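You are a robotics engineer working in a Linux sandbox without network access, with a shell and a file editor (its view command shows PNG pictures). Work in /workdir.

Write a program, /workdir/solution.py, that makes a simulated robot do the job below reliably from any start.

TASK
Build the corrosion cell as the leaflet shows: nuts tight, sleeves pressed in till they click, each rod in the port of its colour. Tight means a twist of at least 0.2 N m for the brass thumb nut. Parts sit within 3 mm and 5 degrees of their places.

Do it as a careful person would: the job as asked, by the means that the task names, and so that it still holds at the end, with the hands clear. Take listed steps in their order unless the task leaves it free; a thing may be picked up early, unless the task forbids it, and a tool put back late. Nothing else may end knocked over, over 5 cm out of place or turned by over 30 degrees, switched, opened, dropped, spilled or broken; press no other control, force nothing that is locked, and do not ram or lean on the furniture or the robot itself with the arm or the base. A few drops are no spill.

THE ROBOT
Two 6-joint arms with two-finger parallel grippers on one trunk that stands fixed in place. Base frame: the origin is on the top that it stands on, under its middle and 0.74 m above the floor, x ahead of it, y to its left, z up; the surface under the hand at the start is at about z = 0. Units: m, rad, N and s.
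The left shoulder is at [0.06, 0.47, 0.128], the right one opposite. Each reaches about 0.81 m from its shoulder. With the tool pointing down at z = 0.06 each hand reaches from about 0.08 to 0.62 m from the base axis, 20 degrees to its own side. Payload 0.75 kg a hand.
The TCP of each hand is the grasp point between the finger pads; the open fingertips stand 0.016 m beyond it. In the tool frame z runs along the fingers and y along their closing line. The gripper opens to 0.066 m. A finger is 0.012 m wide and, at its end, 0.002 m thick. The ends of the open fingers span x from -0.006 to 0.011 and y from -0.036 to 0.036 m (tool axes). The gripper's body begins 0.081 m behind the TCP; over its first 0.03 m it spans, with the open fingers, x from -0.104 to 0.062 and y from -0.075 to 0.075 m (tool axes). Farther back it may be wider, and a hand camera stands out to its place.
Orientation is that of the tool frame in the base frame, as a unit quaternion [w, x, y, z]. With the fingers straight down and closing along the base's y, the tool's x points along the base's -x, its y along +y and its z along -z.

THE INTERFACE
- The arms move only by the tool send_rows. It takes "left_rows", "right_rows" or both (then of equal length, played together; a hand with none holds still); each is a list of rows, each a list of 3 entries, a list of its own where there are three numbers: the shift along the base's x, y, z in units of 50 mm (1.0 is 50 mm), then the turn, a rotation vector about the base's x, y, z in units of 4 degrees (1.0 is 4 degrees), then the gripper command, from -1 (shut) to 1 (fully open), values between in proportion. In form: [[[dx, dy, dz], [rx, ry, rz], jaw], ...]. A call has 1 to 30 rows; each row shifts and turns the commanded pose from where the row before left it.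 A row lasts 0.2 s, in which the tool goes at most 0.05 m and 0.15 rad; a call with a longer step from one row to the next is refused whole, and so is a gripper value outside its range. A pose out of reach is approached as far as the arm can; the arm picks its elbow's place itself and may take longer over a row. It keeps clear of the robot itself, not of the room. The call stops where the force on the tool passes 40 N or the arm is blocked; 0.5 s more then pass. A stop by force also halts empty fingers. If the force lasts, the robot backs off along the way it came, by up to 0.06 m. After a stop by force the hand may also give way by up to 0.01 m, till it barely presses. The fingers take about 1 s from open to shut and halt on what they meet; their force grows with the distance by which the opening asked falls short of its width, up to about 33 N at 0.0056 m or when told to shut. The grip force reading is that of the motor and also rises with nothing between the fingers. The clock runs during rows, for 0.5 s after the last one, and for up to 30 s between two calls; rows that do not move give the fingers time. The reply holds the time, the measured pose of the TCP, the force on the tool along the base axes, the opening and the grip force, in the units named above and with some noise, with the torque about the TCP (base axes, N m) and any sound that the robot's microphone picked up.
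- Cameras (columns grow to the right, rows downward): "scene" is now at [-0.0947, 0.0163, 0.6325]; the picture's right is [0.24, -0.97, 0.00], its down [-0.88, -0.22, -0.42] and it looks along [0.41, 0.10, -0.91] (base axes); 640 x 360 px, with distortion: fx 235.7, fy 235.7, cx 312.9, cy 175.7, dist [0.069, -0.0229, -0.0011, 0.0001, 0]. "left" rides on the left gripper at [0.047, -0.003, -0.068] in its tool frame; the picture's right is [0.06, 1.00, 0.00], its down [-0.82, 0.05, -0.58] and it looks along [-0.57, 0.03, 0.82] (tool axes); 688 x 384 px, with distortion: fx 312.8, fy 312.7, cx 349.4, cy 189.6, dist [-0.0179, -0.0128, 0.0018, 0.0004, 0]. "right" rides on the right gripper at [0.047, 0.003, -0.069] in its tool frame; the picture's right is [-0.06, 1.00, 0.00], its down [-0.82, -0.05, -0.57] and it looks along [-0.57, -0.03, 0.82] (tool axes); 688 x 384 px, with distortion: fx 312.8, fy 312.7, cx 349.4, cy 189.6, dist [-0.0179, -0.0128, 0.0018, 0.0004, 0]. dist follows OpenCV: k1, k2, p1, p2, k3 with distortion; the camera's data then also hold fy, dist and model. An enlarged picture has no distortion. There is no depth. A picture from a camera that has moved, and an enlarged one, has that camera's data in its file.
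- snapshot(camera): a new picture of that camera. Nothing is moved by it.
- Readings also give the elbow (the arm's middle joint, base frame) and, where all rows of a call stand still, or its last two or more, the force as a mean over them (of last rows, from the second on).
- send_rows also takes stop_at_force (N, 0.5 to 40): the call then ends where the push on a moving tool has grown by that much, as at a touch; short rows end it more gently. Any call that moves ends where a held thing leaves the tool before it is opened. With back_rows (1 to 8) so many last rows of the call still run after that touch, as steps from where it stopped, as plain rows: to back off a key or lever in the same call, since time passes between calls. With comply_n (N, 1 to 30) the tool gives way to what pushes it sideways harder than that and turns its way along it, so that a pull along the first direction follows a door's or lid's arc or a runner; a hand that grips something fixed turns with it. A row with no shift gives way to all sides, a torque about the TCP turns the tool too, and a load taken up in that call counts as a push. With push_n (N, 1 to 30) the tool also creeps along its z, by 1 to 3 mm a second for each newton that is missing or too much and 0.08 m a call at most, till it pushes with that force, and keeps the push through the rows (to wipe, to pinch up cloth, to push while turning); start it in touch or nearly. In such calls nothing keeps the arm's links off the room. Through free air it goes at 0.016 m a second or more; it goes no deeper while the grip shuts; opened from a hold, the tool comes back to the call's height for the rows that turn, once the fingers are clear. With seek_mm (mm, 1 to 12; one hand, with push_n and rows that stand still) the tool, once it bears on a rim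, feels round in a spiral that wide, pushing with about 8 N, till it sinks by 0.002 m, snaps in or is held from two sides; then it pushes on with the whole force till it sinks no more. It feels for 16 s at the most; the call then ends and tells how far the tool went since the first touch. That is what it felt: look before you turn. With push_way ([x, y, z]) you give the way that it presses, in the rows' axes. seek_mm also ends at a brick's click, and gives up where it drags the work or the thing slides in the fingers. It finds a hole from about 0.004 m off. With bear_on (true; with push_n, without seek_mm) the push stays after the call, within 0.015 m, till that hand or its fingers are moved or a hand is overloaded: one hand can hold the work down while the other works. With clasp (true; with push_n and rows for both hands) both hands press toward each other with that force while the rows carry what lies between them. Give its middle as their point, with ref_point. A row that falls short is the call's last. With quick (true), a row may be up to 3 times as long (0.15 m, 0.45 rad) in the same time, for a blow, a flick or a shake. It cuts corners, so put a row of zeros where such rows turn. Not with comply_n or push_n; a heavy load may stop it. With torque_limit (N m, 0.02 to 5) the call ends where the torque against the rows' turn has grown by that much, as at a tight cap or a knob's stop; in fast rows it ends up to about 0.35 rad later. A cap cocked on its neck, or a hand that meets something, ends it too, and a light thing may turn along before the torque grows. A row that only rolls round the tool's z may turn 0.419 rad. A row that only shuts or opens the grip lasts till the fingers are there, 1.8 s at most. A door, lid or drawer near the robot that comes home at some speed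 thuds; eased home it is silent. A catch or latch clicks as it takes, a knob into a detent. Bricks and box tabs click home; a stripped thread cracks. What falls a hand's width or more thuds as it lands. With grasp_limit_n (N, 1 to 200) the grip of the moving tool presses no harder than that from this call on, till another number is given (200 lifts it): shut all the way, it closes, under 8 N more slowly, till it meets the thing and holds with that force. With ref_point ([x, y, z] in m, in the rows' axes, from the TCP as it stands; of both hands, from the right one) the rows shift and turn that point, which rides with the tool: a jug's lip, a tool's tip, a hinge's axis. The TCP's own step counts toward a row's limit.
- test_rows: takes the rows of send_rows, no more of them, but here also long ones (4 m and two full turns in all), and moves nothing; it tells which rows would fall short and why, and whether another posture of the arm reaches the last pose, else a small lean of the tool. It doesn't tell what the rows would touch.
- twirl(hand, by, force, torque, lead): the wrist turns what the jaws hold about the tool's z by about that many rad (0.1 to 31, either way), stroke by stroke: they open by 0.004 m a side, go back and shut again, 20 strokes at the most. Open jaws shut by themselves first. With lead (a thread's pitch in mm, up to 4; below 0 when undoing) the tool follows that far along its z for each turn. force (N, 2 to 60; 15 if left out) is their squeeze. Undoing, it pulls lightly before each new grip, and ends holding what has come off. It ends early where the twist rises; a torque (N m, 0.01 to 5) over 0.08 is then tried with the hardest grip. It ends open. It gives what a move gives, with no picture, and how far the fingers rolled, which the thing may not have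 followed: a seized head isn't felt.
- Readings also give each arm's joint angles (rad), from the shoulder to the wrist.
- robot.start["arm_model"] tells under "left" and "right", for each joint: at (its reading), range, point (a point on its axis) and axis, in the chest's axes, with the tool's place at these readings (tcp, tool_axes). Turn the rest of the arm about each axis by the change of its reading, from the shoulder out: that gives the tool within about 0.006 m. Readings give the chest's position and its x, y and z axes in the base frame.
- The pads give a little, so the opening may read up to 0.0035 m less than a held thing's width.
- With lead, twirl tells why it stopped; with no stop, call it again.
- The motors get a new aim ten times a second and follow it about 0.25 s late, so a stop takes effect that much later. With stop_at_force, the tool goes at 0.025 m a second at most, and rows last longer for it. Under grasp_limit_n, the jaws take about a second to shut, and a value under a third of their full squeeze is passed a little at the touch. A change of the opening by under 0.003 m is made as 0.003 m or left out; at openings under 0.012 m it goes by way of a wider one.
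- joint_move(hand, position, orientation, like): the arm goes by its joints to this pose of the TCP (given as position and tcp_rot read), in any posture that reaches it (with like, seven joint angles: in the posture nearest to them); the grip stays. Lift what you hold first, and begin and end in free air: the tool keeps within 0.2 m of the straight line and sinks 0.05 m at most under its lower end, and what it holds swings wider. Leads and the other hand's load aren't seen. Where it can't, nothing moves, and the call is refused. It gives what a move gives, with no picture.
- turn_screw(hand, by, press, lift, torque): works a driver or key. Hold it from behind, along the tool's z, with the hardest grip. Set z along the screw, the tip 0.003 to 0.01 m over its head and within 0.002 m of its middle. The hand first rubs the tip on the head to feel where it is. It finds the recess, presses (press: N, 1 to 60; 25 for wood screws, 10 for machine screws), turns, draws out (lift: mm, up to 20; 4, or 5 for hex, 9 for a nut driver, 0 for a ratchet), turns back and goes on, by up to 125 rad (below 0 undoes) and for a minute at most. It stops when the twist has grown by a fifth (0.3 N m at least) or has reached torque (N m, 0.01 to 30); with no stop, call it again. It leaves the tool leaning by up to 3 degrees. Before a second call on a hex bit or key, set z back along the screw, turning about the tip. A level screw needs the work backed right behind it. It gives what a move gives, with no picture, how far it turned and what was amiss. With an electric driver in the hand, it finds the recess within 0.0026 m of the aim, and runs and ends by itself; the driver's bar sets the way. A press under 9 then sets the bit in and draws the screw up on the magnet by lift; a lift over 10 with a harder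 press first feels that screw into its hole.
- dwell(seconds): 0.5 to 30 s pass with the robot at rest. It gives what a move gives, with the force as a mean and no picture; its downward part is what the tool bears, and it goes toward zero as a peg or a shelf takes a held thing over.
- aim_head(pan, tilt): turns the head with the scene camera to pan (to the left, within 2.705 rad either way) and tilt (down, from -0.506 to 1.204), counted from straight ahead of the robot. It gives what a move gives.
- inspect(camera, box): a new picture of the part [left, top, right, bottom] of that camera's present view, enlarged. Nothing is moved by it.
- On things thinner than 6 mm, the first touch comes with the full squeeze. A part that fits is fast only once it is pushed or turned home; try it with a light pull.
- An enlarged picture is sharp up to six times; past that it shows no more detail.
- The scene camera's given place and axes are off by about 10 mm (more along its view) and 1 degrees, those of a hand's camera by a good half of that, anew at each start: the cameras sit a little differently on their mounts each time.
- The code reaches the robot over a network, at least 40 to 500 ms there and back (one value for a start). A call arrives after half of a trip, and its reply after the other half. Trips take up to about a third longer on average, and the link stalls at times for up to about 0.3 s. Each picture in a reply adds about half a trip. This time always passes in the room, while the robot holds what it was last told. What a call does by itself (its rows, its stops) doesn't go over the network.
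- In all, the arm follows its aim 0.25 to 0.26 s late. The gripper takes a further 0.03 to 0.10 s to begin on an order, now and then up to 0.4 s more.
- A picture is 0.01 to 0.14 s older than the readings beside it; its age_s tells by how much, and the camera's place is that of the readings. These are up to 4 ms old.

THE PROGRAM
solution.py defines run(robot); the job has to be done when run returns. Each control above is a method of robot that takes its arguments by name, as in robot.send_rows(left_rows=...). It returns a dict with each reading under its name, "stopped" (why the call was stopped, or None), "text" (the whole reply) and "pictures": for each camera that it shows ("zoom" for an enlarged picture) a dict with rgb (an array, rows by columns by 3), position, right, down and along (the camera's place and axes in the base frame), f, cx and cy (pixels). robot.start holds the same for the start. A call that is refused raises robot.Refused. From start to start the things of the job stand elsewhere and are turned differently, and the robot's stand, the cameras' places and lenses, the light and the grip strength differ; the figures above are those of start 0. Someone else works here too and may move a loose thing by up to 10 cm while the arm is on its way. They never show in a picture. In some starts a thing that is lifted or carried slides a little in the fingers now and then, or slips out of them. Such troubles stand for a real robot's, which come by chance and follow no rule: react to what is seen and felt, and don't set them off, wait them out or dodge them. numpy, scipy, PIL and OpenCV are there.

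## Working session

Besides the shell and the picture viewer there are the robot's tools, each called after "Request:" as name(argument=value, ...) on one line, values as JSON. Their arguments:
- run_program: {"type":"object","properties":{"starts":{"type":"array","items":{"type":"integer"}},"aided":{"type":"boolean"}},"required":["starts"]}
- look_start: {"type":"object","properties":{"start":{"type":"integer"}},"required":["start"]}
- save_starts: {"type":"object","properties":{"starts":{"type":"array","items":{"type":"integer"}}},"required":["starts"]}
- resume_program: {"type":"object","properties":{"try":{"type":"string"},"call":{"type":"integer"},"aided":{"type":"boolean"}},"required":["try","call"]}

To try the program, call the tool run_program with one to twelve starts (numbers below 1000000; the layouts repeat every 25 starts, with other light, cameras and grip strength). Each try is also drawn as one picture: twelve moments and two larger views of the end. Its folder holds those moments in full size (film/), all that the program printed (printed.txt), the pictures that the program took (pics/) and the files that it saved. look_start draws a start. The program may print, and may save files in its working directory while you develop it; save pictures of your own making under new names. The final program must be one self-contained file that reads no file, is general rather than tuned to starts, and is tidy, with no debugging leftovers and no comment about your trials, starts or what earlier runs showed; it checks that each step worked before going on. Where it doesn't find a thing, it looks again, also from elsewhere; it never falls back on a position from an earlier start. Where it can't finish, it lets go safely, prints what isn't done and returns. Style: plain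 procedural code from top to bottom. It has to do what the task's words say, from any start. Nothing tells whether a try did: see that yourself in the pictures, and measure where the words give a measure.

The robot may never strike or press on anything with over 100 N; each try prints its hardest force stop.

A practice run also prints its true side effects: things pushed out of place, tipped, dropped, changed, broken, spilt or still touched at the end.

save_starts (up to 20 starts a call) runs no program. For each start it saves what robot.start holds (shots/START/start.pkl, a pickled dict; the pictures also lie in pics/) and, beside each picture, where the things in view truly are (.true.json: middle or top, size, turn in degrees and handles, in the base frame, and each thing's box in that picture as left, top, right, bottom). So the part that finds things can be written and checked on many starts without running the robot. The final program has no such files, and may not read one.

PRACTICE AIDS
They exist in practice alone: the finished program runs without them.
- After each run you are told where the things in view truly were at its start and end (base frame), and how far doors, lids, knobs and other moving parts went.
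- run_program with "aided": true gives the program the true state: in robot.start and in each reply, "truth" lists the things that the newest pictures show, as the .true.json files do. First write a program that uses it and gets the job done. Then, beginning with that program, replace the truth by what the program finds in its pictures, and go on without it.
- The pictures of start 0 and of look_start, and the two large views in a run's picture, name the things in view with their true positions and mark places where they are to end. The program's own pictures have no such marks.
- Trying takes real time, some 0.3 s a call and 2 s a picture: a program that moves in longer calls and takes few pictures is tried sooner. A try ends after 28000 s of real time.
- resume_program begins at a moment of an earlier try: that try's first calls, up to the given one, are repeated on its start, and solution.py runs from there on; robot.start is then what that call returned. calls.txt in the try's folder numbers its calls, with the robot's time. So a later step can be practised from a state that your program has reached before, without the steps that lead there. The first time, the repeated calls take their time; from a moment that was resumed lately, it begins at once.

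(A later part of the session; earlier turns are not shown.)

```bash
cd /workdir && cat src/a_geometry.py src/b_parts.py src/c_vision.py
```

```text
"""Builds the corrosion cell: jar, gasket, lid, thumb nuts, port sleeves and rods.

The scene camera finds the parts roughly. Each hand camera is calibrated against
its own fingers and a large part, and then measures every part and every seat by
fitting a model of its edges. Poses are 4 x 4 matrices in the base frame.
"""
import functools
import math
import re

import cv2
import numpy as np
from scipy.optimize import linear_sum_assignment
from scipy.spatial.transform import Rotation

MM = 0.001
DEG = math.pi / 180
UP = np.array([0.0, 0.0, 1.0])
HEADINGS = np.arange(36) * 10 * DEG


# ---------------------------------------------------------------- poses

def rot_y(a):
    c, s = math.cos(a), math.sin(a)
    return np.array([[c, 0, s], [0, 1, 0], [-s, 0, c]])


def rot_z(a):
    c, s = math.cos(a), math.sin(a)
    return np.array([[c, -s, 0], [s, c, 0], [0, 0, 1]])


def rot_exp(w):
    return cv2.Rodrigues(np.array(w, float))[0]


def rot_log(R):
    return Rotation.from_matrix(R).as_rotvec()


def pose(p=(0, 0, 0), R=None):
    T = np.eye(4)
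    T[:3, 3] = p
    if R is not None:
        T[:3, :3] = R
    return T


def inverse(T):
    return pose(-T[:3, :3].T @ T[:3, 3], T[:3, :3].T)


def apply(T, points):
    return np.asarray(points) @ T[:3, :3].T + T[:3, 3]


def shifted(T, d):
    return pose(T[:3, 3] + d, T[:3, :3])


def raised(T, height):
    return shifted(T, height * UP)


def nudged(T, x):
    """T shifted by x[:3] and turned by x[3:] in its own axes."""
    return T @ pose(x[:3], rot_exp(x[3:6]))


def difference(A, B):
    """The nudge that takes pose A to pose B."""
    D = inverse(A) @ B
    return np.r_[D[:3, 3], rot_log(D[:3, :3])]


def upright(x, y, z=0.0, yaw=0.0):
    return pose((x, y, z), rot_z(yaw))


def yaw_of(T):
    return math.atan2(T[1, 0] - T[0, 1], T[0, 0] + T[1, 1])


def tilt_of(T):
    return math.acos(min(1.0, max(-1.0, T[2, 2])))


def fallen(T):
    return tilt_of(T) > 7 * DEG


def wrap(a):
    return (a + math.pi) % (2 * math.pi) - math.pi


def polar(radius, angle):
    return radius * math.cos(angle), radius * math.sin(angle)


def length(v):
    return float(np.linalg.norm(v))


def apart(A, B):
    """Level distance between two poses."""
    return length(A[:2, 3] - B[:2, 3])


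# ---------------------------------------------------------------- the arms

SHOULDER = {"left": np.array([0.06, 0.47, 0.128]), "right": np.array([0.06, -0.47, 0.128])}
UPPER_ARM = np.array([0.05955, 0.0, 0.3])
FOREARM = 0.3
HAND = 0.1997
JOINT_LOW = np.array([-3.0, -1.78, 0.23, -2.0, 0.25, -3.0])
JOINT_HIGH = np.array([3.0, 1.19, 2.75, 2.0, 2.17, 3.0])
RAIL = [(x, y, -0.078) for x in (-0.029, 0.029) for y in (-0.075, 0.0, 0.075)]
KEEP_OUT = 0.116        # the robot does not bring the gripper's rail nearer than this to the arm's base
CAMERA_MOUNT = {
    side: pose((0.047, -0.0027 * s, -0.0688), rot_z(-3.44 * DEG * s) @ rot_y(-0.6125) @ rot_z(math.pi / 2))
    for side, s in (("left", 1), ("right", -1))}


def forward(side, q):
    R = rot_z(q[0]) @ rot_y(q[1])
    p = SHOULDER[side] + R @ UPPER_ARM
    R = R @ rot_y(q[2])
    p = p + R[:, 2] * FOREARM
    R = R @ rot_z(q[3]) @ rot_y(q[4]) @ rot_z(q[5])
    return pose(p + R[:, 2] * HAND, R)


def backward(side, T):
    """Joint angles for a tool pose, elbow up; None beyond the arm's length."""
    w = T[:3, 3] - T[:3, 2] * HAND - SHOULDER[side]
    upper, crook = length(UPPER_ARM), math.atan2(UPPER_ARM[0], UPPER_ARM[2])
    c = (w @ w - upper ** 2 - FOREARM ** 2) / (2 * upper * FOREARM)
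    if abs(c) > 1:
        return None
    bend = math.acos(c)
    waist = math.atan2(w[1], w[0])
    lean = math.atan2(math.hypot(w[0], w[1]), w[2]) - math.atan2(FOREARM * math.sin(bend), upper + FOREARM * c)
    M = (rot_z(waist) @ rot_y(lean + bend)).T @ T[:3, :3]
    return np.array([waist, lean - crook, bend + crook, math.atan2(M[1, 2], M[0, 2]),
                     math.acos(min(1.0, max(-1.0, M[2, 2]))), math.atan2(M[2, 1], -M[2, 0])])


def tool_axes(heading, pitch=0.0):
    """Fingers down, the camera looking toward heading; with pitch the fingertips lead that way."""
    return rot_z(heading) @ rot_y(math.pi - pitch)


def bearing(side, p):
    return math.atan2(p[1] - SHOULDER[side][1], p[0] - SHOULDER[side][0])


# ---------------------------------------------------------------- the parts
# Sizes in mm, from the middle of each part's foot.

STUDS = [polar(65, a * DEG) for a in (0, 125, -125)]
PORTS = [("green", (0, 0, 28.2))] + [
    (colour, polar(33, a * DEG) + (10.0,))
    for colour, a in (("red", 72), ("red", 288), ("yellow", 216), ("blue", 144), ("purple", 0))]
JAR_SEAT, GASKET_SEAT, LID_SEAT, NUT_SEAT, ROD_SEAT = 9, 83, 94, 104, 31
SPIGOT = 9
KEYED = ("stand", "lid")
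SMALL = ("nut", "sleeve", "rod", "long rod")
RACK_DEPTH = 36 * MM
RACK_SLOTS = (np.arange(6) - 2.5) * 46 * MM


def part_model(rims, flanks, solids, tubes=None, faint=6.0):
    """Edges to be seen, and tubes (x, y, z0, z1, outer radius, inner radius) to keep clear of."""
    tubes = [s + (-99,) for s in solids] if tubes is None else tubes
    rims, flanks, solids, tubes = ([tuple(v * MM for v in e) for e in es] for es in (rims, flanks, solids, tubes))
    return {"rims": rims, "flanks": flanks, "solids": solids, "tubes": np.array(tubes), "faint": faint,
            "middle": float(np.mean([r[2] for r in rims])), "top": max(t[3] for t in tubes),
            "radius": max(math.hypot(t[0], t[1]) + t[4] for t in tubes)}


def rod_kind(colour):
    return "long rod" if colour == "green" else "rod"


def rod_model(shaft):
    """A shaft of this length under a chamfered cap with a pin."""
    return part_model(
        [(0, 0, shaft + 26, 7.15), (0, 0, shaft + 25.2, 7.95), (0, 0, shaft + 1, 7.95), (0, 0, 3.6, 3.97)],
        [(0, 0, shaft + 2, shaft + 24, 7.95), (0, 0, 5, shaft - 1, 3.97)],
        [(0, 0, 3, shaft + 1, 3.9), (0, 0, shaft + 1, shaft + 25.2, 7.9), (0, 0, shaft + 25, shaft + 26, 7.05),
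         (0, 0, shaft + 26, shaft + 36, 3)])


MODELS = {
    "stand": part_model([(0, 0, 15.4, 77.4), (0, 0, 15.4, 52)] + [(x, y, 120, 3) for x, y in STUDS],
                        [(x, y, 22, 116, 3.95) for x, y in STUDS],
                        [(0, 0, 0, 15.4, 77.4)] + [(x, y, 0, 119, 3.95) for x, y in STUDS], faint=5.0),
    "jar": part_model([(0, 0, 81.5, 50), (0, 0, 81.5, 47.1), (0, 0, 0.3, 50), (0, 0, 3, 47.1)],
                      [(0, 0, 5, 78, 50)], [], [(0, 0, 0, 82, 50, 47), (0, 0, 0, 3, 50, -99)], faint=2.5),
    "gasket": part_model([(0, 0, 10.9, 55.8), (0, 0, 10.9, 43.8)], [], [], [(0, 0, 0, 11, 56, 44)]),
    "lid": part_model([(0, 0, 10, 78.1), (0, 0, 28.2, 13.7)] + [(x, y, 10, 13.83) for _, (x, y, _) in PORTS[1:]]
                      + [(x, y, 9.5, 4.5) for x, y in STUDS], [],
                      [(0, 0, 0, 9.5, 78), (0, 0, 0, 28.2, 13.9)]),
    "nut": part_model([(0, 0, 15.5, 13), (0, 0, 15.5, 5.1), (0, 0, 14.7, 4.3), (0, 0, 4.2, 13.5), (0, 0, 0, 8.1),
                       (0, 0, 0, 4.9), (0, 0, 0.8, 4.1)], [(0, 0, 5.5, 14, 13.4)],
                      [(0, 0, 4.5, 15, 13.0), (0, 0, 0, 4.5, 8)], [(0, 0, 0, 16, 13.8, -99)]),
    "sleeve": part_model([(0, 0, 22.4, 10.45), (0, 0, 22.1, 4.3), (0, 0, 9.3, 10.45), (0, 0, 0.5, 6.7),
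                          (0, 0, 0.2, 4.6)], [(0, 0, 10, 21.5, 10.5), (0, 0, 3, 8, 7)],
                         [(0, 0, 9, 22.4, 10.35), (0, 0, 1.5, 9, 6.9)]),
    "rod": rod_model(87),
    "long rod": rod_model(105),
}

# How each part is handled: the height of the pinch on the part, how far the fingertips reach past it,
# its distance from the part's axis, the width there, the opening before, and how far the part is lifted;
# then the heights over its seat at which it arrives, at which it enters and at which it comes to rest.
SIZES = ("height", "depth", "aside", "width", "opening", "lift", "rise", "entry", "rest")
HANDLING = {
    kind: dict(zip(SIZES, np.array(mm) * MM), kind=kind, lengthwise=False, cost=0.0) for kind, mm in {
        "jar": (70, 10, 48.5, 3, 24, 40, 128, 6.4, 0), "gasket": (6.5, 4, 50, 12, 26, 40, 54, 8, 0),
        "lid": (20.5, 6, 0, 28, 44, 40, 50, 26, 0), "nut": (11, 6, 0, 27, 42, 40, 52, 16, 7.5),
        "sleeve": (17, 5, 0, 21, 35, 40, 52, 9, 1), "rod": (106, 7, 0, 16, 28, 55, 101, 87, 1),
        "long rod": (123, 8, 0, 16, 28, 55, 119, 105, 1)}.items()}


def usual_holds(kind):
    """How a part is held to be put on its seat; a ring may be pinched by its near or its far side."""
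    hold = HANDLING[kind]
    return [hold, dict(hold, aside=-hold["aside"])] if hold["aside"] else [hold]


def other_holds(kind):
    """How else a small part may be held to be moved: a rod by its shaft, the others by their ends."""
    hold, top = dict(HANDLING[kind], cost=1.5), MODELS[kind]["top"]
    if "rod" in kind:
        return [dict(hold, height=height, depth=0.004, width=0.008, opening=0.022) for height in (0.07, 0.045, 0.02)]
    return [dict(hold, height=top / 2, depth=0.007, width=top, opening=top + 0.014, lengthwise=True)]


def overlap(hold):
    """How far the fingers reach down a part."""
    return MODELS[hold["kind"]]["top"] - hold["height"] + hold["depth"]


def lowest(kind, T):
    """The height of a part's lowest point."""
    if kind not in SMALL or not fallen(T):
        return T[2, 3]
    return min(T[2, 3] + z * T[2, 2] - radius * math.sin(tilt_of(T))
               for _, _, z0, z1, radius in MODELS[kind]["solids"] for z in (z0, z1))


def head_of(kind, T):
    """The middle of the thick piece by which a small part is seen and held."""
    return apply(T, (0, 0, HANDLING[kind]["height"] - 4 * MM))


def resting(kind, R, place):
    """The pose of a small part that is turned by R and rests with its head over a place."""
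    T = pose(place - head_of(kind, pose(R=R)), R)
    return raised(T, place[2] - lowest(kind, T))


def new_things():
    """Everything on the bench. A thing's pose is None till it is found, its seat till it is part of the cell."""
    kinds = ["leaflet", "rack", "stand", "jar", "gasket", "lid"] + ["nut"] * len(STUDS) + ["sleeve"] * len(PORTS)
    things = [{"kind": kind, "name": kind} for kind in kinds]
    things += [{"kind": rod_kind(colour), "name": colour + " rod", "colour": colour} for colour, _ in PORTS]
    return [dict(thing, pose=None, doubt=0.035, seat=np.eye(4) if thing["kind"] == "stand" else None,
                 fast=False, tried=[]) for thing in things]


def loose(things, kind):
    """The things of a kind that are not yet part of the cell."""
    return [thing for thing in things if kind in thing["kind"] and thing["seat"] is None]


def the(things, kind):
    return next(thing for thing in things if thing["kind"] == kind)


def cell_mark(things):
    """The part by which the cell is best seen."""
    return the(things, "stand" if loose(things, "lid") else "lid")


def set_pose(things, part, T):
    """Gives a part a new pose, or None; the parts of the cell move as one."""
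    part["pose"] = T
    if part["seat"] is not None:
        for thing in things:
            if thing["seat"] is not None:
                thing["pose"] = None if T is None else T @ inverse(part["seat"]) @ thing["seat"]


# ---------------------------------------------------------------- keeping clear

FULL_OPENING = 66 * MM
SPARE = 6 * MM      # by so much the balls that cover the gripper's body exceed it
TIP = np.array([2.5, 0.0, 16.0]) * MM
FINGER_EDGES = np.array([[(7.5, 1.73, 16), (14.91, 17.79, -20)], [(7.5, -0.08, 16), (-2.5, -0.08, 16)],
                         [(-2.5, -0.08, 16), (-18.71, 4.6, -30)]]) * MM
ROBOT_FEET = [(0, 0, 0, 0.03, 0.055, -1), (0, 0, 0, 0.13, 0.045, -1)] + [
    (x, y, 0, top, radius, -1) for x, y, _ in SHOULDER.values() for top, radius in ((0.02, 0.112), (0.16, 0.062))]
MAST = (pose((-0.08, 0, 0.36), rot_y(-0.31)), (0.035, 0.035, 0.3))
SURROUNDINGS = [(pose(middle), (1.0, 1.0, 0.25)) for middle in ((0, 1.64, 0), (0, -1.64, 0), (-1.18, 0, 0))]


def finger_section(h):
    """Least and most x and y of a shut finger, h mm behind its tip."""
    return -2.5 - 0.352 * h, 7.5 + 0.21 * h + 0.4 * max(0, h - 48), 0.1 * h, min(1.7 + 0.446 * h, 14 + 0.13 * h)


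def lattice(x0, x1, y0, y1, z0, z1, step):
    axes = [np.linspace(a, b, int(math.ceil((b - a) / step)) + 1) for a, b in ((x0, x1), (y0, y1), (z0, z1))]
    return np.stack(np.meshgrid(*axes), -1).reshape(-1, 3)


def padded(points, margin):
    return np.c_[points, np.full(len(points), margin)] * MM


FINGER_POINTS = np.vstack([padded(lattice(*finger_section(h), 16 - h, 16 - h, 5 + 0.1 * h), 0.06 * h)
                           for h in (0, 5, 11, 18, 26, 35, 45, 55, 66, 78)])
BODY_POINTS = np.vstack([
    padded(lattice(-18, 18, -68, 68, -84, -71, 13), 11), padded(lattice(-20, 10, -12, 12, -190, -100, 30), 24),
    padded(lattice(34, 54, 0, 0, -79, -79, 10), 18), padded(lattice(-92, -48, -12, 12, -122, -106, 24), 21)])


def hand_points(arm, opening):
    """Balls (x, y, z, radius) that cover the gripper, in the tool's frame."""
    finger = FINGER_POINTS + (0, opening / 2, 0, 0)
    return np.vstack([finger, finger * (1, -1, 1, 1), BODY_POINTS - (0, 0, 0, arm["slim"])])


def load_points(kind, grip):
    """Balls that cover a part held at this pose in the tool's frame."""
    points = []
    for x, y, z0, z1, radius, _ in MODELS[kind]["tubes"]:
        a = np.linspace(0, 2 * math.pi, 24 if radius > 0.02 else 6, endpoint=False)
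        for z in np.linspace(z0, z1, 2 + int((z1 - z0) / 0.015)):
            points.append(np.c_[x + radius * np.cos(a), y + radius * np.sin(a), np.full(len(a), z)])
    points = apply(grip, np.vstack(points))
    return np.c_[points, np.full(len(points), 0.005)]


def obstacles(things, without=()):
    """Upright tubes and boxes (pose, half sizes) for the robot, the things on the bench and what may stand by it."""
    tubes, boxes = list(ROBOT_FEET), [MAST] + SURROUNDINGS
    for thing in things:
        T, pad = thing["pose"], thing["doubt"]
        if any(thing is other for other in without) or T is None:
            continue
        if thing["kind"] == "leaflet":
            boxes.append((T @ pose((0.088, 0, 0.125), rot_y(0.548)), np.add((0.012, 0.22, 0.158), pad)))
            boxes.append((T @ pose((0.14, 0, 0.04)), np.add((0.08, 0.21, 0.05), pad)))
        elif thing["kind"] == "rack":
            boxes.append((T @ pose((0, 0, 0.02)), (0.021 + pad, 0.139 + pad, 0.023)))
        else:
            for x, y, z0, z1, outer, inner in MODELS[thing["kind"]]["tubes"]:
                low, high = apply(T, [(x, y, z0), (x, y, z1)])
                if tilt_of(T) < 0.3:
                    tubes.append((*(low[:2] + high[:2]) / 2, low[2], high[2] + pad / 3, outer + pad, inner - pad))
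                else:
                    boxes.append((pose((low + high) / 2, T[:3, :3]), (outer, outer, (z1 - z0) / 2)))
    return np.array(tubes), boxes


def distances(points, around):
    """Distance from each point to the nearest obstacle, the bench's top included."""
    tubes, boxes = around
    r = np.hypot(points[:, :1] - tubes[:, 0], points[:, 1:2] - tubes[:, 1])
    a = np.maximum(r - tubes[:, 4], tubes[:, 5] - r)
    b = np.maximum(points[:, 2:3] - tubes[:, 3], tubes[:, 2] - points[:, 2:3])
    nearest = np.where((a > 0) & (b > 0), np.hypot(a, b), np.maximum(a, b)).min(1)
    for T, half in boxes:
        e = abs((points - T[:3, 3]) @ T[:3, :3]) - half
        nearest = np.minimum(nearest, np.linalg.norm(np.maximum(e, 0), axis=1) + np.minimum(e.max(1), 0))
    return nearest


def clearance(side, q, T, balls, around):
    """The least gap between the obstacles and the forearm at q or the balls of the hand at T."""
    R = rot_z(q[0]) @ rot_y(q[1])
    elbow = SHOULDER[side] + R @ UPPER_ARM
    forearm = elbow + np.outer((0, 0.1, 0.15, 0.2, 0.25, 0.3), (R @ rot_y(q[2]))[:, 2])
    points = np.vstack([apply(T, balls[:, :3]), forearm])
    radii = np.r_[balls[:, 3], np.full(len(forearm), 0.042)]
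    over_bench = (points[:, 2] - radii + np.where(radii < 0.003, 0.006, 0)).min()
    return min(over_bench, (distances(points, around) - radii).min())


# ---------------------------------------------------------------- pictures

BENCH_GREEN = np.array([0.81, 1.0, 0.87])


def given_pose(picture):
    u, _, v = np.linalg.svd(np.c_[picture["right"], picture["down"], picture["along"]])
    return pose(picture["position"], u @ v)


def balanced(rgb, tint):
    """The colours without their cast; glare stays white."""
    glare, rgb = np.clip((rgb - np.float32(235)) / 20, 0, 1), rgb * np.float32(tint)
    return rgb + glare * (rgb.max(2, keepdims=True) - rgb)


def make_view(picture, camera, tint=None):
    """A picture with its lens and the pose of its camera."""
    rgb = picture["rgb"] if tint is None else balanced(picture["rgb"], tint)
    return {"rgb": cv2.GaussianBlur(rgb.astype(np.float32), (0, 0), 0.7), "camera": camera,
            "f": np.array([picture["f"], picture.get("fy", picture["f"])]),
            "centre": np.array([picture["cx"], picture["cy"]]),
            "dist": np.array(picture.get("dist", np.zeros(5)), float),
            "size": np.array(picture["rgb"].shape[1::-1]), "hidden": None}


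def tint_of(picture):
    """The gains that give the bench its usual green in a camera's picture of it."""
    view = make_view(picture, given_pose(picture))
    pixels = project(view, lattice(0.1, 0.6, -0.55, 0.55, 0, 0, 0.005))
    pixels = pixels[in_sight(view, pixels)]
    if len(pixels) < 50:
        return np.ones(3)
    colours = sample(view["rgb"], pixels[None])[0] + 1
    hues = (colours / colours[:, 1:2])[colours[:, 1] > 0.6 * np.percentile(colours[:, 1], 85)]
    alike = [(abs(hues - hue).max(1) < 0.025) * (hue[0] * hue[2] < 0.9) for hue in hues[::len(hues) // 200 + 1]]
    most = max(alike, key=np.sum)
    return BENCH_GREEN / np.median(hues[most], axis=0) if most.any() else np.ones(3)


def mosaic(tiles, camera, tint, f=950.0):
    """One view made of enlarged pictures that were taken from the same place."""
    corners = np.array([(np.array(c) - (t["cx"], t["cy"])) / t["f"] * f for t in tiles
                        for c in ((0, 0), t["rgb"].shape[1::-1])])
    centre, size = -corners.min(0), np.ptp(corners, axis=0).astype(int)
    total = np.zeros((size[1], size[0], 4), np.float32)
    for t in tiles:
        s = f / t["f"]
        M = np.array([[s, 0, centre[0] - s * t["cx"]], [0, s, centre[1] - s * t["cy"]]])
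        layers = np.dstack([balanced(t["rgb"], tint), np.ones(t["rgb"].shape[:2], np.float32)])
        tile = cv2.warpAffine(layers, M, tuple(size.tolist()))
        both = (tile[..., 3] > 0.99) & (total[..., 3] > 0.99)
        if both.any():
            tile[..., :3] *= (total[both][:, :3] / total[both][:, 3:]).mean(0) / tile[both][:, :3].mean(0)
        total += tile
    picture = {"rgb": total[..., :3] / np.maximum(total[..., 3:], 1e-3), "f": f, "cx": centre[0], "cy": centre[1]}
    return dict(make_view(picture, camera), hidden=(total[..., 3] < 0.5).astype(np.uint8))


def project(view, points):
    """Pixels of points; those far outside the lens's field land far outside the picture."""
    X = (np.asarray(points, float) - view["camera"][:3, 3]) @ view["camera"][:3, :3]
    n = X[..., :2] / np.maximum(X[..., 2:], 0.003)
    x, y, k = n[..., 0], n[..., 1], view["dist"]
    r2 = np.minimum(x * x + y * y, 3.0)
    s = 1 + r2 * (k[0] + r2 * (k[1] + r2 * k[4]))
    xy = np.clip(x * y, -3, 3)
    bent = np.stack([x * s + 2 * k[2] * xy + k[3] * (r2 + 2 * np.minimum(x * x, 3)),
                     y * s + 2 * k[3] * xy + k[2] * (r2 + 2 * np.minimum(y * y, 3))], -1)
    return np.where(X[..., 2:] > 0.003, view["centre"] + view["f"] * bent, -1e4)


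def on_plane(view, pixels, z):
    """Where the rays through these pixels meet the level plane at height z."""
    K = np.array([[view["f"][0], 0, view["centre"][0]], [0, view["f"][1], view["centre"][1]], [0, 0, 1]])
    n = cv2.undistortPoints(np.array(pixels, float).reshape(-1, 1, 2), K, view["dist"]).reshape(-1, 2)
    rays = np.c_[n, np.ones(len(n))] @ view["camera"][:3, :3].T
    eye = view["camera"][:3, 3]
    return eye + rays * ((z - eye[2]) / np.minimum(rays[:, 2], -1e-3))[:, None]


def sample(image, pixels):
    m = np.clip(pixels, -50, 5000).astype(np.float32)
    shape = m.shape[:-1]
    m = m.reshape(-1, shape[-1], 2)
    out = cv2.remap(image, m, None, cv2.INTER_LINEAR, borderMode=cv2.BORDER_REPLICATE)
    return out.reshape(shape + image.shape[2:])


def in_sight(view, pixels, margin=3):
    ok = ((pixels > margin) & (pixels < view["size"] - 1 - margin)).all(-1)
    if view["hidden"] is not None:
        i = np.clip(pixels, 0, view["size"] - 1).astype(int)
        ok &= view["hidden"][i[..., 1], i[..., 0]] == 0
    return ok


# ---------------------------------------------------------------- fitting edge models
# A model has rims (x, y, z, radius), flanks (x, y, z0, z1, radius) of upright
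# cylinders, and solids (x, y, z0, z1, radius) that hide what lies behind them.

def blocked(solids, points, eye):
    """Which points are hidden from the eye by one of these upright cylinders."""
    out = np.zeros(len(points), bool)
    d = eye - points
    dz = np.where(abs(d[:, 2]) < 1e-9, 1e-9, d[:, 2])
    flat = np.maximum((d[:, :2] ** 2).sum(1), 1e-12)
    for x, y, z0, z1, radius in solids:
        a, b = (z0 + 0.3 * MM - points[:, 2]) / dz, (z1 - 0.3 * MM - points[:, 2]) / dz
        first, last = np.maximum(np.minimum(a, b), 0), np.minimum(np.maximum(a, b), 1)
        to = np.array([x, y]) - points[:, :2]
        t = np.clip((to * d[:, :2]).sum(1) / flat, first, np.maximum(first, last))
        out |= (first < last) & (np.linalg.norm(to - t[:, None] * d[:, :2], axis=1) < radius - 0.15 * MM)
    return out


def outline(model, T, view, others=(), spacing=3.0):
    """Visible edge points of a model at pose T: points, tangents (both in its frame) and edge numbers."""
    eye = apply(inverse(T), view["camera"][:3, 3])
    step = spacing * length(eye - (0, 0, model["middle"])) / view["f"][0]
    points, tangents, numbers = [], [], []
    for x, y, z, radius in model["rims"]:
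        a = np.linspace(0, 2 * math.pi, int(np.clip(2 * math.pi * radius / step, 16, 160)), endpoint=False)
        points.append(np.c_[x + radius * np.cos(a), y + radius * np.sin(a), np.full(len(a), z)])
        tangents.append(np.c_[-np.sin(a), np.cos(a), 0 * a])
        numbers.append(np.full(len(a), len(numbers)))
    for x, y, z0, z1, radius in model["flanks"]:
        toward = math.atan2(eye[1] - y, eye[0] - x)
        spread = math.acos(min(1.0, radius / max(math.hypot(eye[0] - x, eye[1] - y), 1e-6)))
        z = np.linspace(z0, z1, int(np.clip((z1 - z0) / step, 4, 30)) if spread > 0.3 else 0)
        both = [np.c_[np.tile(np.add((x, y), polar(radius, toward + s * spread)), (len(z), 1)), z] for s in (1, -1)]
        points.append(np.vstack(both))
        tangents.append(np.repeat([UP, -UP], len(z), axis=0))
        numbers.append(np.full(2 * len(z), len(numbers)))
    points, tangents, numbers = np.vstack(points), np.vstack(tangents), np.concatenate(numbers)
    ok = ~blocked(model["solids"], points, eye) & in_sight(view, project(view, apply(T, points)))
    for solids, S in others:
        wider = [(x, y, z0 - MM, z1 + MM, r + MM) for x, y, z0, z1, r in solids]
        ok &= ~blocked(wider, apply(inverse(S) @ T, points), apply(inverse(S), view["camera"][:3, 3]))
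    return points[ok], tangents[ok], numbers[ok]


def edge_normals(view, T, points, tangents):
    pixels = project(view, apply(T, points))
    along = project(view, apply(T, points + 1e-4 * tangents)) - pixels
    normals = np.c_[along[:, 1], -along[:, 0]]
    return pixels, normals / np.maximum(np.linalg.norm(normals, axis=1), 1e-9)[:, None]


def find_edges(view, pixels, normals, reach):
    """Offset and contrast of the clearest edge near each pixel, along its normal."""
    t = np.arange(-reach - 1, reach + 1.01, 0.5)
    profile = sample(view["rgb"], pixels[:, None] + normals[:, None] * t[:, None])
    level = profile.mean((1, 2))[:, None]
    slope = np.linalg.norm(profile[:, 3:] - profile[:, :-3], axis=2) / np.sqrt(level / 100 + 0.15)
    t = t[:-3] + 0.75
    peak = np.zeros_like(slope)
    peak[:, 1:-1] = slope[:, 1:-1] * (slope[:, 1:-1] >= slope[:, 2:]) * (slope[:, 1:-1] > slope[:, :-2])
    i = np.clip((np.sqrt(peak) / (1 + (t / reach) ** 2)).argmax(1), 1, len(t) - 2)
    k = np.arange(len(pixels))
    a, b, c = slope[k, i - 1], slope[k, i], slope[k, i + 1]
    return t[i] + 0.25 * np.clip((a - c) / np.minimum(a - 2 * b + c, -1e-6), -1, 1), peak[k, i]


def fit_edges(views, edges_of, guess, doubt, reach, faint=6.0):
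    """Moves a pose from the guess till the edges lie on the pictures' edges.

    doubt is the guess's spread along and about its own axes, reach the widest
    search in metres. Returns the pose, the share of edge points that were met
    and the pose's covariance.
    """
    doubt = np.maximum(np.array(doubt, float), 1e-7)
    T, share, weight = guess, 0.0, np.diag(1 / doubt ** 2)
    for part in (1.0, 1.0, 0.6, 0.35, 0.2, 0.1, 0.0, 0.0):
        rows, offsets, trust, scales = [], [], [], []
        for view in views:
            points, tangents = edges_of(T, view)[:2]
            if len(points) < 6:
                continue
            distance = length(apply(T, points.mean(0)) - view["camera"][:3, 3])
            window = max(2.0, part * reach * view["f"][0] / distance)
            pixels, normals = edge_normals(view, T, points, tangents)
            offset, contrast = find_edges(view, pixels, normals, window)
            rows.append(np.stack([((project(view, apply(nudged(T, 1e-5 * e), points)) - pixels) * normals).sum(1)
                                  for e in np.eye(6)], 1) / 1e-5)
            offsets.append(offset)
            trust.append(np.clip(contrast / faint - 0.5, 0, 1))
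            scales.append(np.full(len(points), window / 3))
        if not rows:
            return guess, 0.0, np.diag(doubt ** 2)
        J, offset, trust, scale = np.vstack(rows), *map(np.concatenate, (offsets, trust, scales))
        back, x = difference(T, guess), np.zeros(6)
        for widen in (3, 2, 1, 1, 1):
            w = trust / (1 + ((offset - J @ x) / (scale * widen)) ** 2) ** 2 / (3 * scale) ** 2
            weight = J.T @ (J * w[:, None]) + np.diag(1 / doubt ** 2)
            x = np.linalg.solve(weight, J.T @ (w * offset) + back / doubt ** 2)
        T = nudged(T, x)
        share = float(((abs(offset - J @ x) < 1.0) & (trust > 0.3)).mean()) * min(1.0, len(offset) / 30)
    return T, share, np.linalg.inv(weight)


def fit_model(views, model, guess, doubt, reach, others=()):
    return fit_edges(views, lambda T, view: outline(model, T, view, others), guess, doubt, reach, model["faint"])


def evidence(view, model, T, others):
    """How many edge points a model at T explains, beyond what clutter would; those out of sight count against it."""
    points, tangents, _ = outline(model, T, view, others)
    if len(points) < 12:
        return 0.0
    pixels, normals = edge_normals(view, T, points, tangents)
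    aside = max(4, 1.5 * MM * view["f"][0] / length(apply(T, points.mean(0)) - view["camera"][:3, 3]))
    offsets, contrasts = np.stack([find_edges(view, pixels + normals * d, normals, 2.5) for d in (0, aside, -aside)], 1)
    met = (abs(offsets) < 1.2) * np.clip(contrasts / (2 * model["faint"]), 0, 1)
    whole = len(outline(model, T, dict(view, hidden=None, centre=view["centre"] + 2000, size=view["size"] + 4000))[0])
    return float(((1, -0.25, -0.25) @ met - 0.4).sum()) - 0.12 * (whole - len(points))


def edge_scores(view, model, T, shifts, blur, others=()):
    """How well the model's edges meet the picture's when it is shifted by each of these."""
    points, tangents, _ = outline(model, T, view, others)
    if len(points) < 12:
        return np.zeros(len(shifts))
    some = np.linspace(0, len(points) - 1, min(len(points), 110)).astype(int)
    normals = edge_normals(view, T, points[some], tangents[some])[1]
    pixels = project(view, apply(T, points[some]) + shifts[:, None])
    low = np.clip(pixels.min((0, 1)) - 4 * blur, 0, view["size"] - 8).astype(int)
    high = np.clip(pixels.max((0, 1)) + 4 * blur, low + 8, view["size"]).astype(int)
    soft = np.sqrt(cv2.GaussianBlur(view["rgb"][low[1]:high[1], low[0]:high[0]], (0, 0), blur) + 15) * 20
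    du, dv = (sample(cv2.Sobel(soft, cv2.CV_32F, *d) / 8 * blur * 2.5, pixels - low) for d in ((1, 0), (0, 1)))
    across = np.linalg.norm(du * normals[:, :1] + dv * normals[:, 1:], axis=2)
    along = np.linalg.norm(du * normals[:, 1:] - dv * normals[:, :1], axis=2)
    seen = in_sight(view, pixels)
    return (np.tanh((across - along) / (2 * model["faint"])) * seen).sum(1) / np.maximum(seen.sum(1), 0.7 * len(some))


def search_model(view, model, guess, radius, doubt, others=(), alternatives=(), count=4):
    """Fits of a model at the best matching places within a radius of the guess or its alternatives, the best first."""
    distance = length(apply(guess, (0, 0, model["middle"])) - view["camera"][:3, 3])
    step = max(radius / 45, 0.8 * MM, 1.5 * distance / view["f"][0])
    ticks = np.arange(-int(radius / step), int(radius / step) + 1) * step
    shifts = np.array([(x, y, 0) for x in ticks for y in ticks if math.hypot(x, y) <= radius])
    blur, starts = max(1.0, 0.6 * step * view["f"][0] / distance), []
    for T in (guess, *alternatives):
        scores = edge_scores(view, model, T, shifts, blur, others)
        for _ in range(count):
            i = scores.argmax()
            starts.append((scores[i], shifted(T, shifts[i])))
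            scores[np.linalg.norm(shifts - shifts[i], axis=1) < 3 * step] = -1
    starts.sort(key=lambda start: -start[0])
    fits = [fit_model([view], model, T, doubt, 2 * step + doubt[2] / 2, others) for _, T in starts[:count]]
    return sorted(fits, key=lambda fit: -fit[1])
```

```bash
cd /workdir && cat src/d_motion.py src/e_look.py
```

```text
# ---------------------------------------------------------------- moving

ENCODER_STEP = 2 * math.pi / 4096
DITHER = (1.6, -1.4, 1.2, -1.0, 0.8, -0.5, 0.0)
SHOULDER_JOINT = np.eye(6)[1]
STIFFNESS = np.array([43, 240, 210, 10, 30, 9])     # of the joints, in N m/rad
SMALL_PARTS = 0.018         # a route keeps above this height, for parts that have not been seen


class Trouble(Exception):
    """A step did not work out as planned."""


def new_arm(robot, side, things, sounds):
    arm = {"robot": robot, "side": side, "things": things, "sounds": sounds, "parked": False,
           "opening": FULL_OPENING, "load": None, "hold": None, "grip": None, "slim": 0.0,
           "base": np.eye(4), "offsets": np.zeros(6), "bias": np.zeros(6), "drift": np.zeros(3),
           "mount": CAMERA_MOUNT[side], "fingers": CAMERA_MOUNT[side], "sightings": [],
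           "tint": tint_of(robot.start["pictures"][side])}
    take_reply(arm, robot.start)
    lose_command(arm)
    return arm


def listen(arm, reply):
    for line in reply["text"].splitlines():
        if "heard" in line:
            arm["sounds"] += re.findall(r"snap|click|pop", line)
    return reply


def clicks(arm):
    """How many push fits have been heard to click home and not to pop out again."""
    return len(arm["sounds"]) - 2 * arm["sounds"].count("pop")


def take_reply(arm, reply):
    side = arm["side"]
    q = np.array(reply[side + "_joint angles"])[[0, 1, 3, 4, 5, 6]]
    arm["q"] = np.round(q / ENCODER_STEP) * ENCODER_STEP * ((-1, 1, 1, -1, 1, -1) if side == "left" else 1)
    arm["width"] = reply[side + "_gripper_width"]
    arm["force"] = np.array(reply[side + "_ft_force"])
    arm["reply"] = reply
    return listen(arm, reply)


def hand_at(arm, q=None):
    """Where the hand truly is at these joint readings (the latest, if none are given)."""
    return arm["base"] @ forward(arm["side"], (arm["q"] if q is None else q) + arm["offsets"])


def camera_at(arm, q=None):
    return hand_at(arm, q) @ arm["mount"]


def joints_for(arm, T):
    """The joint readings that put the hand at T; None if the arm cannot take them."""
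    q = backward(arm["side"], inverse(arm["base"]) @ T)
    if q is None or (q < JOINT_LOW).any() or (q > JOINT_HIGH).any():
        return None
    rail = apply(T, RAIL) - SHOULDER[arm["side"]]
    if ((np.hypot(rail[:, 0], rail[:, 1]) < KEEP_OUT) & (rail[:, 2] < 0.05)).any():
        return None
    return q - arm["offsets"]


def need_joints(arm, T):
    q = joints_for(arm, T)
    if q is None:
        raise Trouble("a pose is out of the %s arm's reach" % arm["side"])
    return q


def strain(q):
    """How awkward a posture is: nearly stretched, twisted or close to a joint's end."""
    return (6 * max(0, 0.8 - q[2]) ** 2 + 25 * max(0, 0.56 - q[2]) + 0.3 * q[3] ** 2 + 0.02 * q[5] ** 2
            + 8 * max(0, abs(q[5]) - 2.8) + 8 * max(0, q[4] - 2.05) + 3 * max(0, 0.6 - q[4])
            + 6 * max(0, q[2] - 2.65) + 4 * max(0, -1.3 - q[1]))


def leverage(q):
    """The lever, in m, with which the arm's weight bears on its shoulder."""
    return (rot_y(q[1]) @ UPPER_ARM)[0] + 0.62 * FOREARM * math.sin(q[1] + q[2])


def friction(q):
    """How far each joint trails its command, in rad."""
    return np.array([2.5, 3.3 + 35 * abs(leverage(q)), 8, 3.3, 4.5, 2]) * 0.001


def command_for(arm, q):
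    """The pose to command so that the sagging joints come to rest at q."""
    return forward(arm["side"], q - arm["bias"] - np.array([0, 68 * leverage(q) - 2, 6, 0, 2.5, 0]) * 0.001)


def lose_command(arm):
    """After a stop the arm holds about the pose that it stood in, but its command is not known exactly."""
    arm["aim"], arm["command"], arm["sure"] = arm["q"].copy(), command_for(arm, arm["q"]), False


def regain_command(arm):
    """Sets the commanded pose outright, in free air."""
    side, arm["bias"] = arm["side"], np.zeros(6)
    T = command_for(arm, arm["aim"])
    x, y, z, w = Rotation.from_matrix(T[:3, :3]).as_quat().tolist()
    try:
        reply = arm["robot"].joint_move(hand=side, position=T[:3, 3].tolist(), orientation=[w, x, y, z],
                                        like=list(arm["reply"][side + "_joint angles"]))
        arm["sure"] = not take_reply(arm, reply)["stopped"]
    except arm["robot"].Refused:
        pass
    arm["command"] = T


def rows_between(poses, opening):
    """Rows that lead through these poses."""
    rows, jaw = [], float(np.clip(2 * opening / FULL_OPENING - 1, -1, 1))
    for A, B in zip(poses, poses[1:]):
        shift, turn = B[:3, 3] - A[:3, 3], rot_log(B[:3, :3] @ A[:3, :3].T)
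        rolls = length(shift) < 1e-9 and length(np.cross(turn, A[:3, 2])) < 1e-9
        n = max(1, math.ceil(max(length(shift) / 0.048, length(turn) / (0.41 if rolls else 0.145))))
        rows += [[np.round(shift / n / 0.05, 7).tolist(), np.round(turn / n / (4 * DEG), 7).tolist(), jaw]] * n
    return rows


def play(arm, path, **options):
    """Runs the joints through a path, a row for each step. Returns why it stopped, or None."""
    commands = [arm["command"]] + [command_for(arm, q) for q in path]
    rows, arm["parked"] = rows_between(commands, arm["opening"]), False
    for i in range(0, len(rows), 30):
        reply = take_reply(arm, arm["robot"].send_rows(**{arm["side"] + "_rows": rows[i:i + 30]}, **options))
        if reply["stopped"] or "push_n" in options or "out of reach" in reply["text"]:
            lose_command(arm)
            return reply["stopped"]
    arm["aim"], arm["command"] = np.array(path[-1]), commands[-1]
    return None


def play_freely(arm, path):
    stopped = play(arm, path)
    if stopped:
        raise Trouble("the %s arm was stopped on its way: %s" % (arm["side"], stopped))


def set_opening(arm, opening, **options):
    arm["opening"] = opening
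    return play(arm, [arm["aim"]], **options)


def shut(arm, force=200):
    set_opening(arm, 0.0, grasp_limit_n=force)


def roll(arm, to, step=0.4, **options):
    """Turns the last joint alone."""
    start = arm["aim"][5]
    angles = np.linspace(start, to, 1 + math.ceil(abs(to - start) / step + 1e-6))
    return play(arm, [np.r_[arm["aim"][:5], a] for a in angles], **options)


def learn_sag(arm, gain):
    """Takes over a share of the gap between the joints' readings and what the command should give."""
    gap = gain * (arm["q"] - arm["aim"])
    arm["aim"], arm["bias"] = arm["aim"] + gap, arm["bias"] + gap


def against_friction(start, path):
    """The path with each joint led by its friction while it moves, and centred again at the end."""
    steps = np.diff(np.vstack([start] + list(path)), axis=0)
    lead = friction(path[-1]) * np.tanh(steps * len(path) / 0.002)
    return list(np.array(path) + lead) + [path[-1] + lead[-1], path[-1]]


def straight_path(arm, A, B, step):
    shift, turn = B[:3, 3] - A[:3, 3], rot_log(B[:3, :3] @ A[:3, :3].T)
    n = max(1, math.ceil(max(length(shift) / step, length(turn) / (step * 5))))
    return [need_joints(arm, pose(A[:3, 3] + shift * t, rot_exp(turn * t) @ A[:3, :3]))
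            for t in np.arange(1, n + 1) / n]


def glide(arm, T, step=0.012):
    """Moves the hand straight to T."""
    play_freely(arm, against_friction(arm["aim"], straight_path(arm, hand_at(arm, arm["aim"]), T, step)))


def lift(arm, height):
    """Raises the hand from where it stands: straight while the arm reaches, and the rest at the shoulder."""
    T = hand_at(arm)
    straight = next(h for h in np.linspace(height, 0, 9) if h == 0 or joints_for(arm, raised(T, h)) is not None)
    if straight > 0:
        glide(arm, raised(T, straight), 0.01)
    if straight < height:
        play_freely(arm, [arm["aim"] - SHOULDER_JOINT * (height - straight) * t for t in (0.7, 1.4, 2.1)])


def settle(arm, T, level=1.0 * MM, height=1.5 * MM, tries=4):
    """Corrects the hand till it reads as being at T."""
    for attempt in range(tries):
        error = hand_at(arm)[:3, 3] - T[:3, 3]
        if length(error[:2]) < level and abs(error[2]) < height:
            return
        learn_sag(arm, 0.9 if attempt == 0 else 0.6)
        glide(arm, T)


def balls_of(arm):
    balls = hand_points(arm, max(arm["opening"], arm["width"]))
    return balls if arm["load"] is None else np.vstack([balls, load_points(arm["load"]["kind"], arm["grip"])])


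def ways_up(arm, q, gap):
    """Ever longer chains of postures that rise from q: straight where that is clear, else aslant or at the shoulder."""
    chains = [[q]]
    for height in (0.04, 0.04, 0.05, 0.06, 0.07):
        last = chains[-1][-1]
        sideways = [(0, 0)] + [polar(0.4 * height, a) for a in np.arange(6) * math.pi / 3]
        ups = [joints_for(arm, shifted(hand_at(arm, last), (x, y, height))) for x, y in sideways]
        ups = [up for up in ups if up is not None and up[2] > 0.55 and abs(up - last).max() < 0.8]
        ups.append(last + (0, -0.12, 0, 0, min(0.1, max(0, 2.12 - last[4])), 0))
        rooms = [min(0.025, gap(up), 0.006 + gap((last + up) / 2), 0.009 + gap((3 * last + up) / 4)) for up in ups]
        chains.append(chains[-1] + [next(up for up, room in zip(ups, rooms) if room > max(rooms) - 0.003)])
    return chains


def route(arm, goal):
    """Joint waypoints to the goal that keep clear of everything, by way of raised poses where needed."""
    side, start, balls = arm["side"], arm["aim"], balls_of(arm)
    tubes, boxes = obstacles(arm["things"], [arm["load"]])
    around = np.vstack([tubes, (0, 0, -1, SMALL_PARTS, 9, -1)]), boxes
    gap = lambda q: clearance(side, q, hand_at(arm, q), balls, around)
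    ends = [(hand_at(arm, q)[:3, 3], min(gap(q), 0.015) - 0.002) for q in (start, goal)]

    @functools.cache
    def is_clear(a, b, margin):
        a, b = np.array(a), np.array(b)
        n = 2 + int(length((b - a) * (0.6, 0.6, 0.45, 0.2, 0.22, 0.11)) / 0.012)
        for t in sorted(np.arange(1, n + 1) / n, key=lambda t: (t * 7.3) % 1):
            q = a + (b - a) * t
            p = hand_at(arm, q)[:3, 3]
            if gap(q) < min([margin] + [g + 0.15 * max(0, length(p - e) - 0.02) for e, g in ends]):
                return False
        return True

    ups, downs = ways_up(arm, start, gap), ways_up(arm, goal, gap)
    for across, rising in ((0.022, 0.022), (0.022, 0.008), (0.022, 0.0), (0.01, 0.0), (0.003, -0.003)):
        for i, j in sorted(np.ndindex(6, 6), key=lambda ij: (sum(ij), abs(ij[0] - ij[1]))):
            way = ups[i] + downs[j][::-1]
            legs = [(tuple(a), tuple(b)) for a, b in zip(way, way[1:])]
            if is_clear(*legs.pop(i), across) and all(is_clear(*leg, rising) for leg in legs):
                note('route',across,rising,(i,j,[round(gap(q)*1e3) for q in way])) if rising<0.02 else 0
                return way
    raise Trouble("the %s arm finds no clear way" % side)


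def travel_joints(arm, goal):
    """Goes to a posture by a clear route, easing in and out."""
    way = np.array(route(arm, goal))
    marks = [0.0]
    for a, b in zip(way, way[1:]):
        A, B = forward(arm["side"], a), forward(arm["side"], b)
        marks.append(marks[-1] + max(1e-6, length(B[:3, 3] - A[:3, 3]) / 0.04, abs(b - a).max() / 0.14))
    n = math.ceil(marks[-1] * (1.0 if arm["load"] is None else 1.3)) + 3
    pace = np.minimum(1.0, np.minimum(np.arange(1, n + 1), np.arange(n, 0, -1)) / 3)
    at = np.cumsum(pace) / pace.sum() * marks[-1]
    path = np.stack([np.interp(at, marks, way[:, j]) for j in range(6)], 1)
    shake = [goal + (friction(goal) + 0.0015) * a for a in DITHER[2:]]
    if arm["sure"]:
        play_freely(arm, list(path[:-1]) + shake)
    else:
        play_freely(arm, path)
        regain_command(arm)
        play_freely(arm, shake)
    learn_sag(arm, 0.8)


def travel(arm, T):
    park(arm["other"])
    travel_joints(arm, need_joints(arm, T))


def park(arm):
    """Lifts the arm out of the other's way and of the scene camera's view."""
    if not arm["parked"]:
        travel_joints(arm, np.array([0.55 if arm["side"] == "left" else -0.55, -0.35, 1.5, 0.0, 1.75, 0.0]))
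        arm["parked"] = True


# ---------------------------------------------------------------- the hand cameras

UPRIGHT = 0.004                 # how far, in rad, a standing part may seem to lean to a calibrated camera
LOOK = np.array([-0.31, 0.0, 0.951])    # the line of sight, in the tool's axes, that stays clear of the fingers


def finger_mask(view, hand, opening):
    mask = np.zeros(view["size"][::-1], np.uint8)
    for s in (1, -1):
        corners = [(x * MM, s * (y * MM + opening / 2), (16 - h) * MM) for h in (0, 20, 40, 58)
                   for x in finger_section(h)[:2] for y in finger_section(h)[2:]]
        pixels = np.clip(project(view, apply(hand, corners)), -4000, 4000)
        cv2.fillConvexPoly(mask, cv2.convexHull(pixels.astype(np.int32)), 1)
    return cv2.dilate(mask, np.ones((3, 3), np.uint8), iterations=2 + int(view["f"][0] / 300))


def zoom_box(view, points, least):
    """The box of a camera's whole picture that holds these points, at least `least` pixels wide."""
    pixels = np.clip(project(view, points), 0, view["size"])
    shape = view["size"] / view["size"][0]
    span = min(view["size"][0], max(least, *((np.ptp(pixels, axis=0) + 16) / shape))) * shape
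    corner = np.clip((pixels.min(0) + pixels.max(0) - span) / 2, 0, view["size"] - span)
    return [int(v) for v in (*corner, *(corner + span))]


def look(arm, points=None):
    """A calibrated view from the hand's camera, enlarged on these points if some are given."""
    side, robot = arm["side"], arm["robot"]
    box = None
    if points is not None:
        box = zoom_box(make_view(robot.start["pictures"][side], camera_at(arm)), points, 120)
    if box is None or box[2] - box[0] > 600:
        picture = listen(arm, robot.snapshot(camera=side))["pictures"][side]
    else:
        picture = listen(arm, robot.inspect(camera=side, box=box))["pictures"]["zoom"]
    q = backward(side, given_pose(picture) @ inverse(CAMERA_MOUNT[side]))
    if q is not None and abs(q - arm["q"]).max() < 0.03:
        arm["q"] = q
    view = make_view(picture, camera_at(arm), arm["tint"])
    view["q"] = arm["q"]
    view["hidden"] = finger_mask(view, hand_at(arm), arm["width"])
    return view


def extent(kind, T, margin=0.0):
    """The corners of a box round a part."""
    r, top = MODELS[kind]["radius"] + margin, MODELS[kind]["top"]
    return apply(T, [polar(r, a) + (z,) for a in np.arange(8) * math.pi / 4 for z in (0, top)])


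def finger_edges(opening):
    t = np.linspace(0.08, 0.95, 16)[:, None]
    lines = [(edge + (0, opening / 2, 0)) * (1, s, 1) for s in (1, -1) for edge in FINGER_EDGES]
    return (np.vstack([a + (b - a) * t for a, b in lines]),
            np.vstack([np.tile((b - a) / length(b - a), (len(t), 1)) for a, b in lines]))


def calibrate_fingers(arm):
    """Finds the fingers in the hand's own camera, which sits differently on its mount each time."""
    side, views = arm["side"], []
    for opening in (0.02, FULL_OPENING):
        set_opening(arm, opening)
        picture = arm["robot"].inspect(camera=side, box=[170, 90, 530, 290])["pictures"]["zoom"]
        views.append(dict(make_view(picture, CAMERA_MOUNT[side]), edges=finger_edges(arm["width"])))
    guesses = [pose(CAMERA_MOUNT[side][:3, :3] @ (u, v, 0)) for u in (0, -0.007, 0.007) for v in (0, -0.007, 0.007)]
    T, share, _ = max((fit_edges(views, lambda T, view: view["edges"], guess, [0.007] * 3 + [0.012] * 3, 0.006, 12)
                       for guess in guesses), key=lambda fit: fit[1])
    note('fingers',side,'%.2f'%share,[v['edges'][0][16,1]*2e3 for v in views],difference(np.eye(4),T)*1e3)
    if share < 0.42:
        return False
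    arm["mount"] = arm["fingers"] = inverse(T) @ CAMERA_MOUNT[side]
    return True


def robust_fit(misfit, x, priors):
    """Gauss-Newton steps on residuals in units of their spread; large ones, but for the priors, count less."""
    for _ in range(3):
        r = misfit(x)
        J = np.stack([(misfit(x + 1e-5 * e) - r) / 1e-5 for e in np.eye(len(x))], 1)
        w = np.ones(len(r))
        for _ in range(5):
            step = np.linalg.lstsq(J * w[:, None], -r * w, rcond=None)[0]
            w[priors:] = (1 + ((r + J @ step)[priors:] / 2.5) ** 2) ** -0.5
        x = x + step
    return x


def calibrate_arm(arm):
    """Fits the joints' offsets and the camera's mount to all sightings of large parts so far."""
    side, sightings = arm["side"], arm["sightings"]
    marks = {s["mark"]: inverse(arm["base"]) @ camera_at(arm, s["q"]) @ s["seen"] for s in sightings}
    spread = np.array([0.001, 0.006, 0.008, 0.04, 0.04, 0.04, 0.002, 0.001, 0.003, 0.005, 0.008, 0.005])

    def unpack(x):
        places = {mark: upright(T[0, 3] + d[0], T[1, 3] + d[1], 0, yaw_of(T) + d[2])
                  for (mark, T), d in zip(marks.items(), x[12:].reshape(-1, 3))}
        return x[:6], nudged(np.eye(4), x[6:12]) @ arm["fingers"], places

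    def misfit(x):
        offsets, mount, places = unpack(x)
        return np.concatenate([x[:12] / spread] + [
            s["weight"] @ difference(s["seen"], inverse(forward(side, s["q"] + offsets) @ mount)
                                     @ raised(places[s["mark"]], s["z"])) for s in sightings])

    x = np.r_[arm["offsets"], difference(np.eye(4), arm["mount"] @ inverse(arm["fingers"])), np.zeros(3 * len(marks))]
    arm["offsets"], arm["mount"], places = unpack(robust_fit(misfit, x, 12))
    return {mark: arm["base"] @ T for mark, T in places.items()}


def add_sighting(arm, view, T, covariance, mark, z=0.0):
    floor = np.diag([0.2 * MM] * 3 + [0.001] * 3) ** 2
    arm["sightings"].append({"q": view["q"], "seen": inverse(view["camera"]) @ T, "mark": mark, "z": z,
                             "weight": np.linalg.inv(np.linalg.cholesky(covariance + floor))})
    return calibrate_arm(arm)[mark]


def viewpoint(arm, target, distance, heading=0.0, pitch=0.0, margin=0.02):
    """A clear pose that has the camera look at a point, with about this heading (from the arm's own) and pitch."""
    side, balls, around = arm["side"], balls_of(arm), obstacles(arm["things"], [arm["load"]])
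    wishes = [(abs(turn) + 2.5 * abs(lean) + 12 * far, turn, lean, far)
              for turn in np.arange(-9, 9) * 20 * DEG for lean in np.arange(-3, 5) * 10 * DEG
              for far in (0, 0.04, 0.09)]
    best = None
    for cost, turn, lean, far in sorted(wishes):
        if best is not None and cost >= best[0]:
            break
        R = tool_axes(bearing(side, target) + heading + turn, pitch + lean)
        T = pose(target - R @ (LOOK * (distance + far) + CAMERA_MOUNT[side][:3, 3]), R)
        q = joints_for(arm, T)
        if q is not None and (best is None or cost + strain(q) < best[0]):
            if clearance(side, q, T, balls, around) > margin:
                best = (cost + strain(q), T)
    if best is None:
        raise Trouble("the %s arm finds no place to look from" % side)
    return best[1]


def screens(things, part):
    """The things near a part that may hide some of it."""
    return [(MODELS[t["kind"]]["solids"], t["pose"]) for t in things
            if t is not part and t["kind"] in MODELS and t["pose"] is not None and apart(t["pose"], part["pose"]) < 0.2]
```

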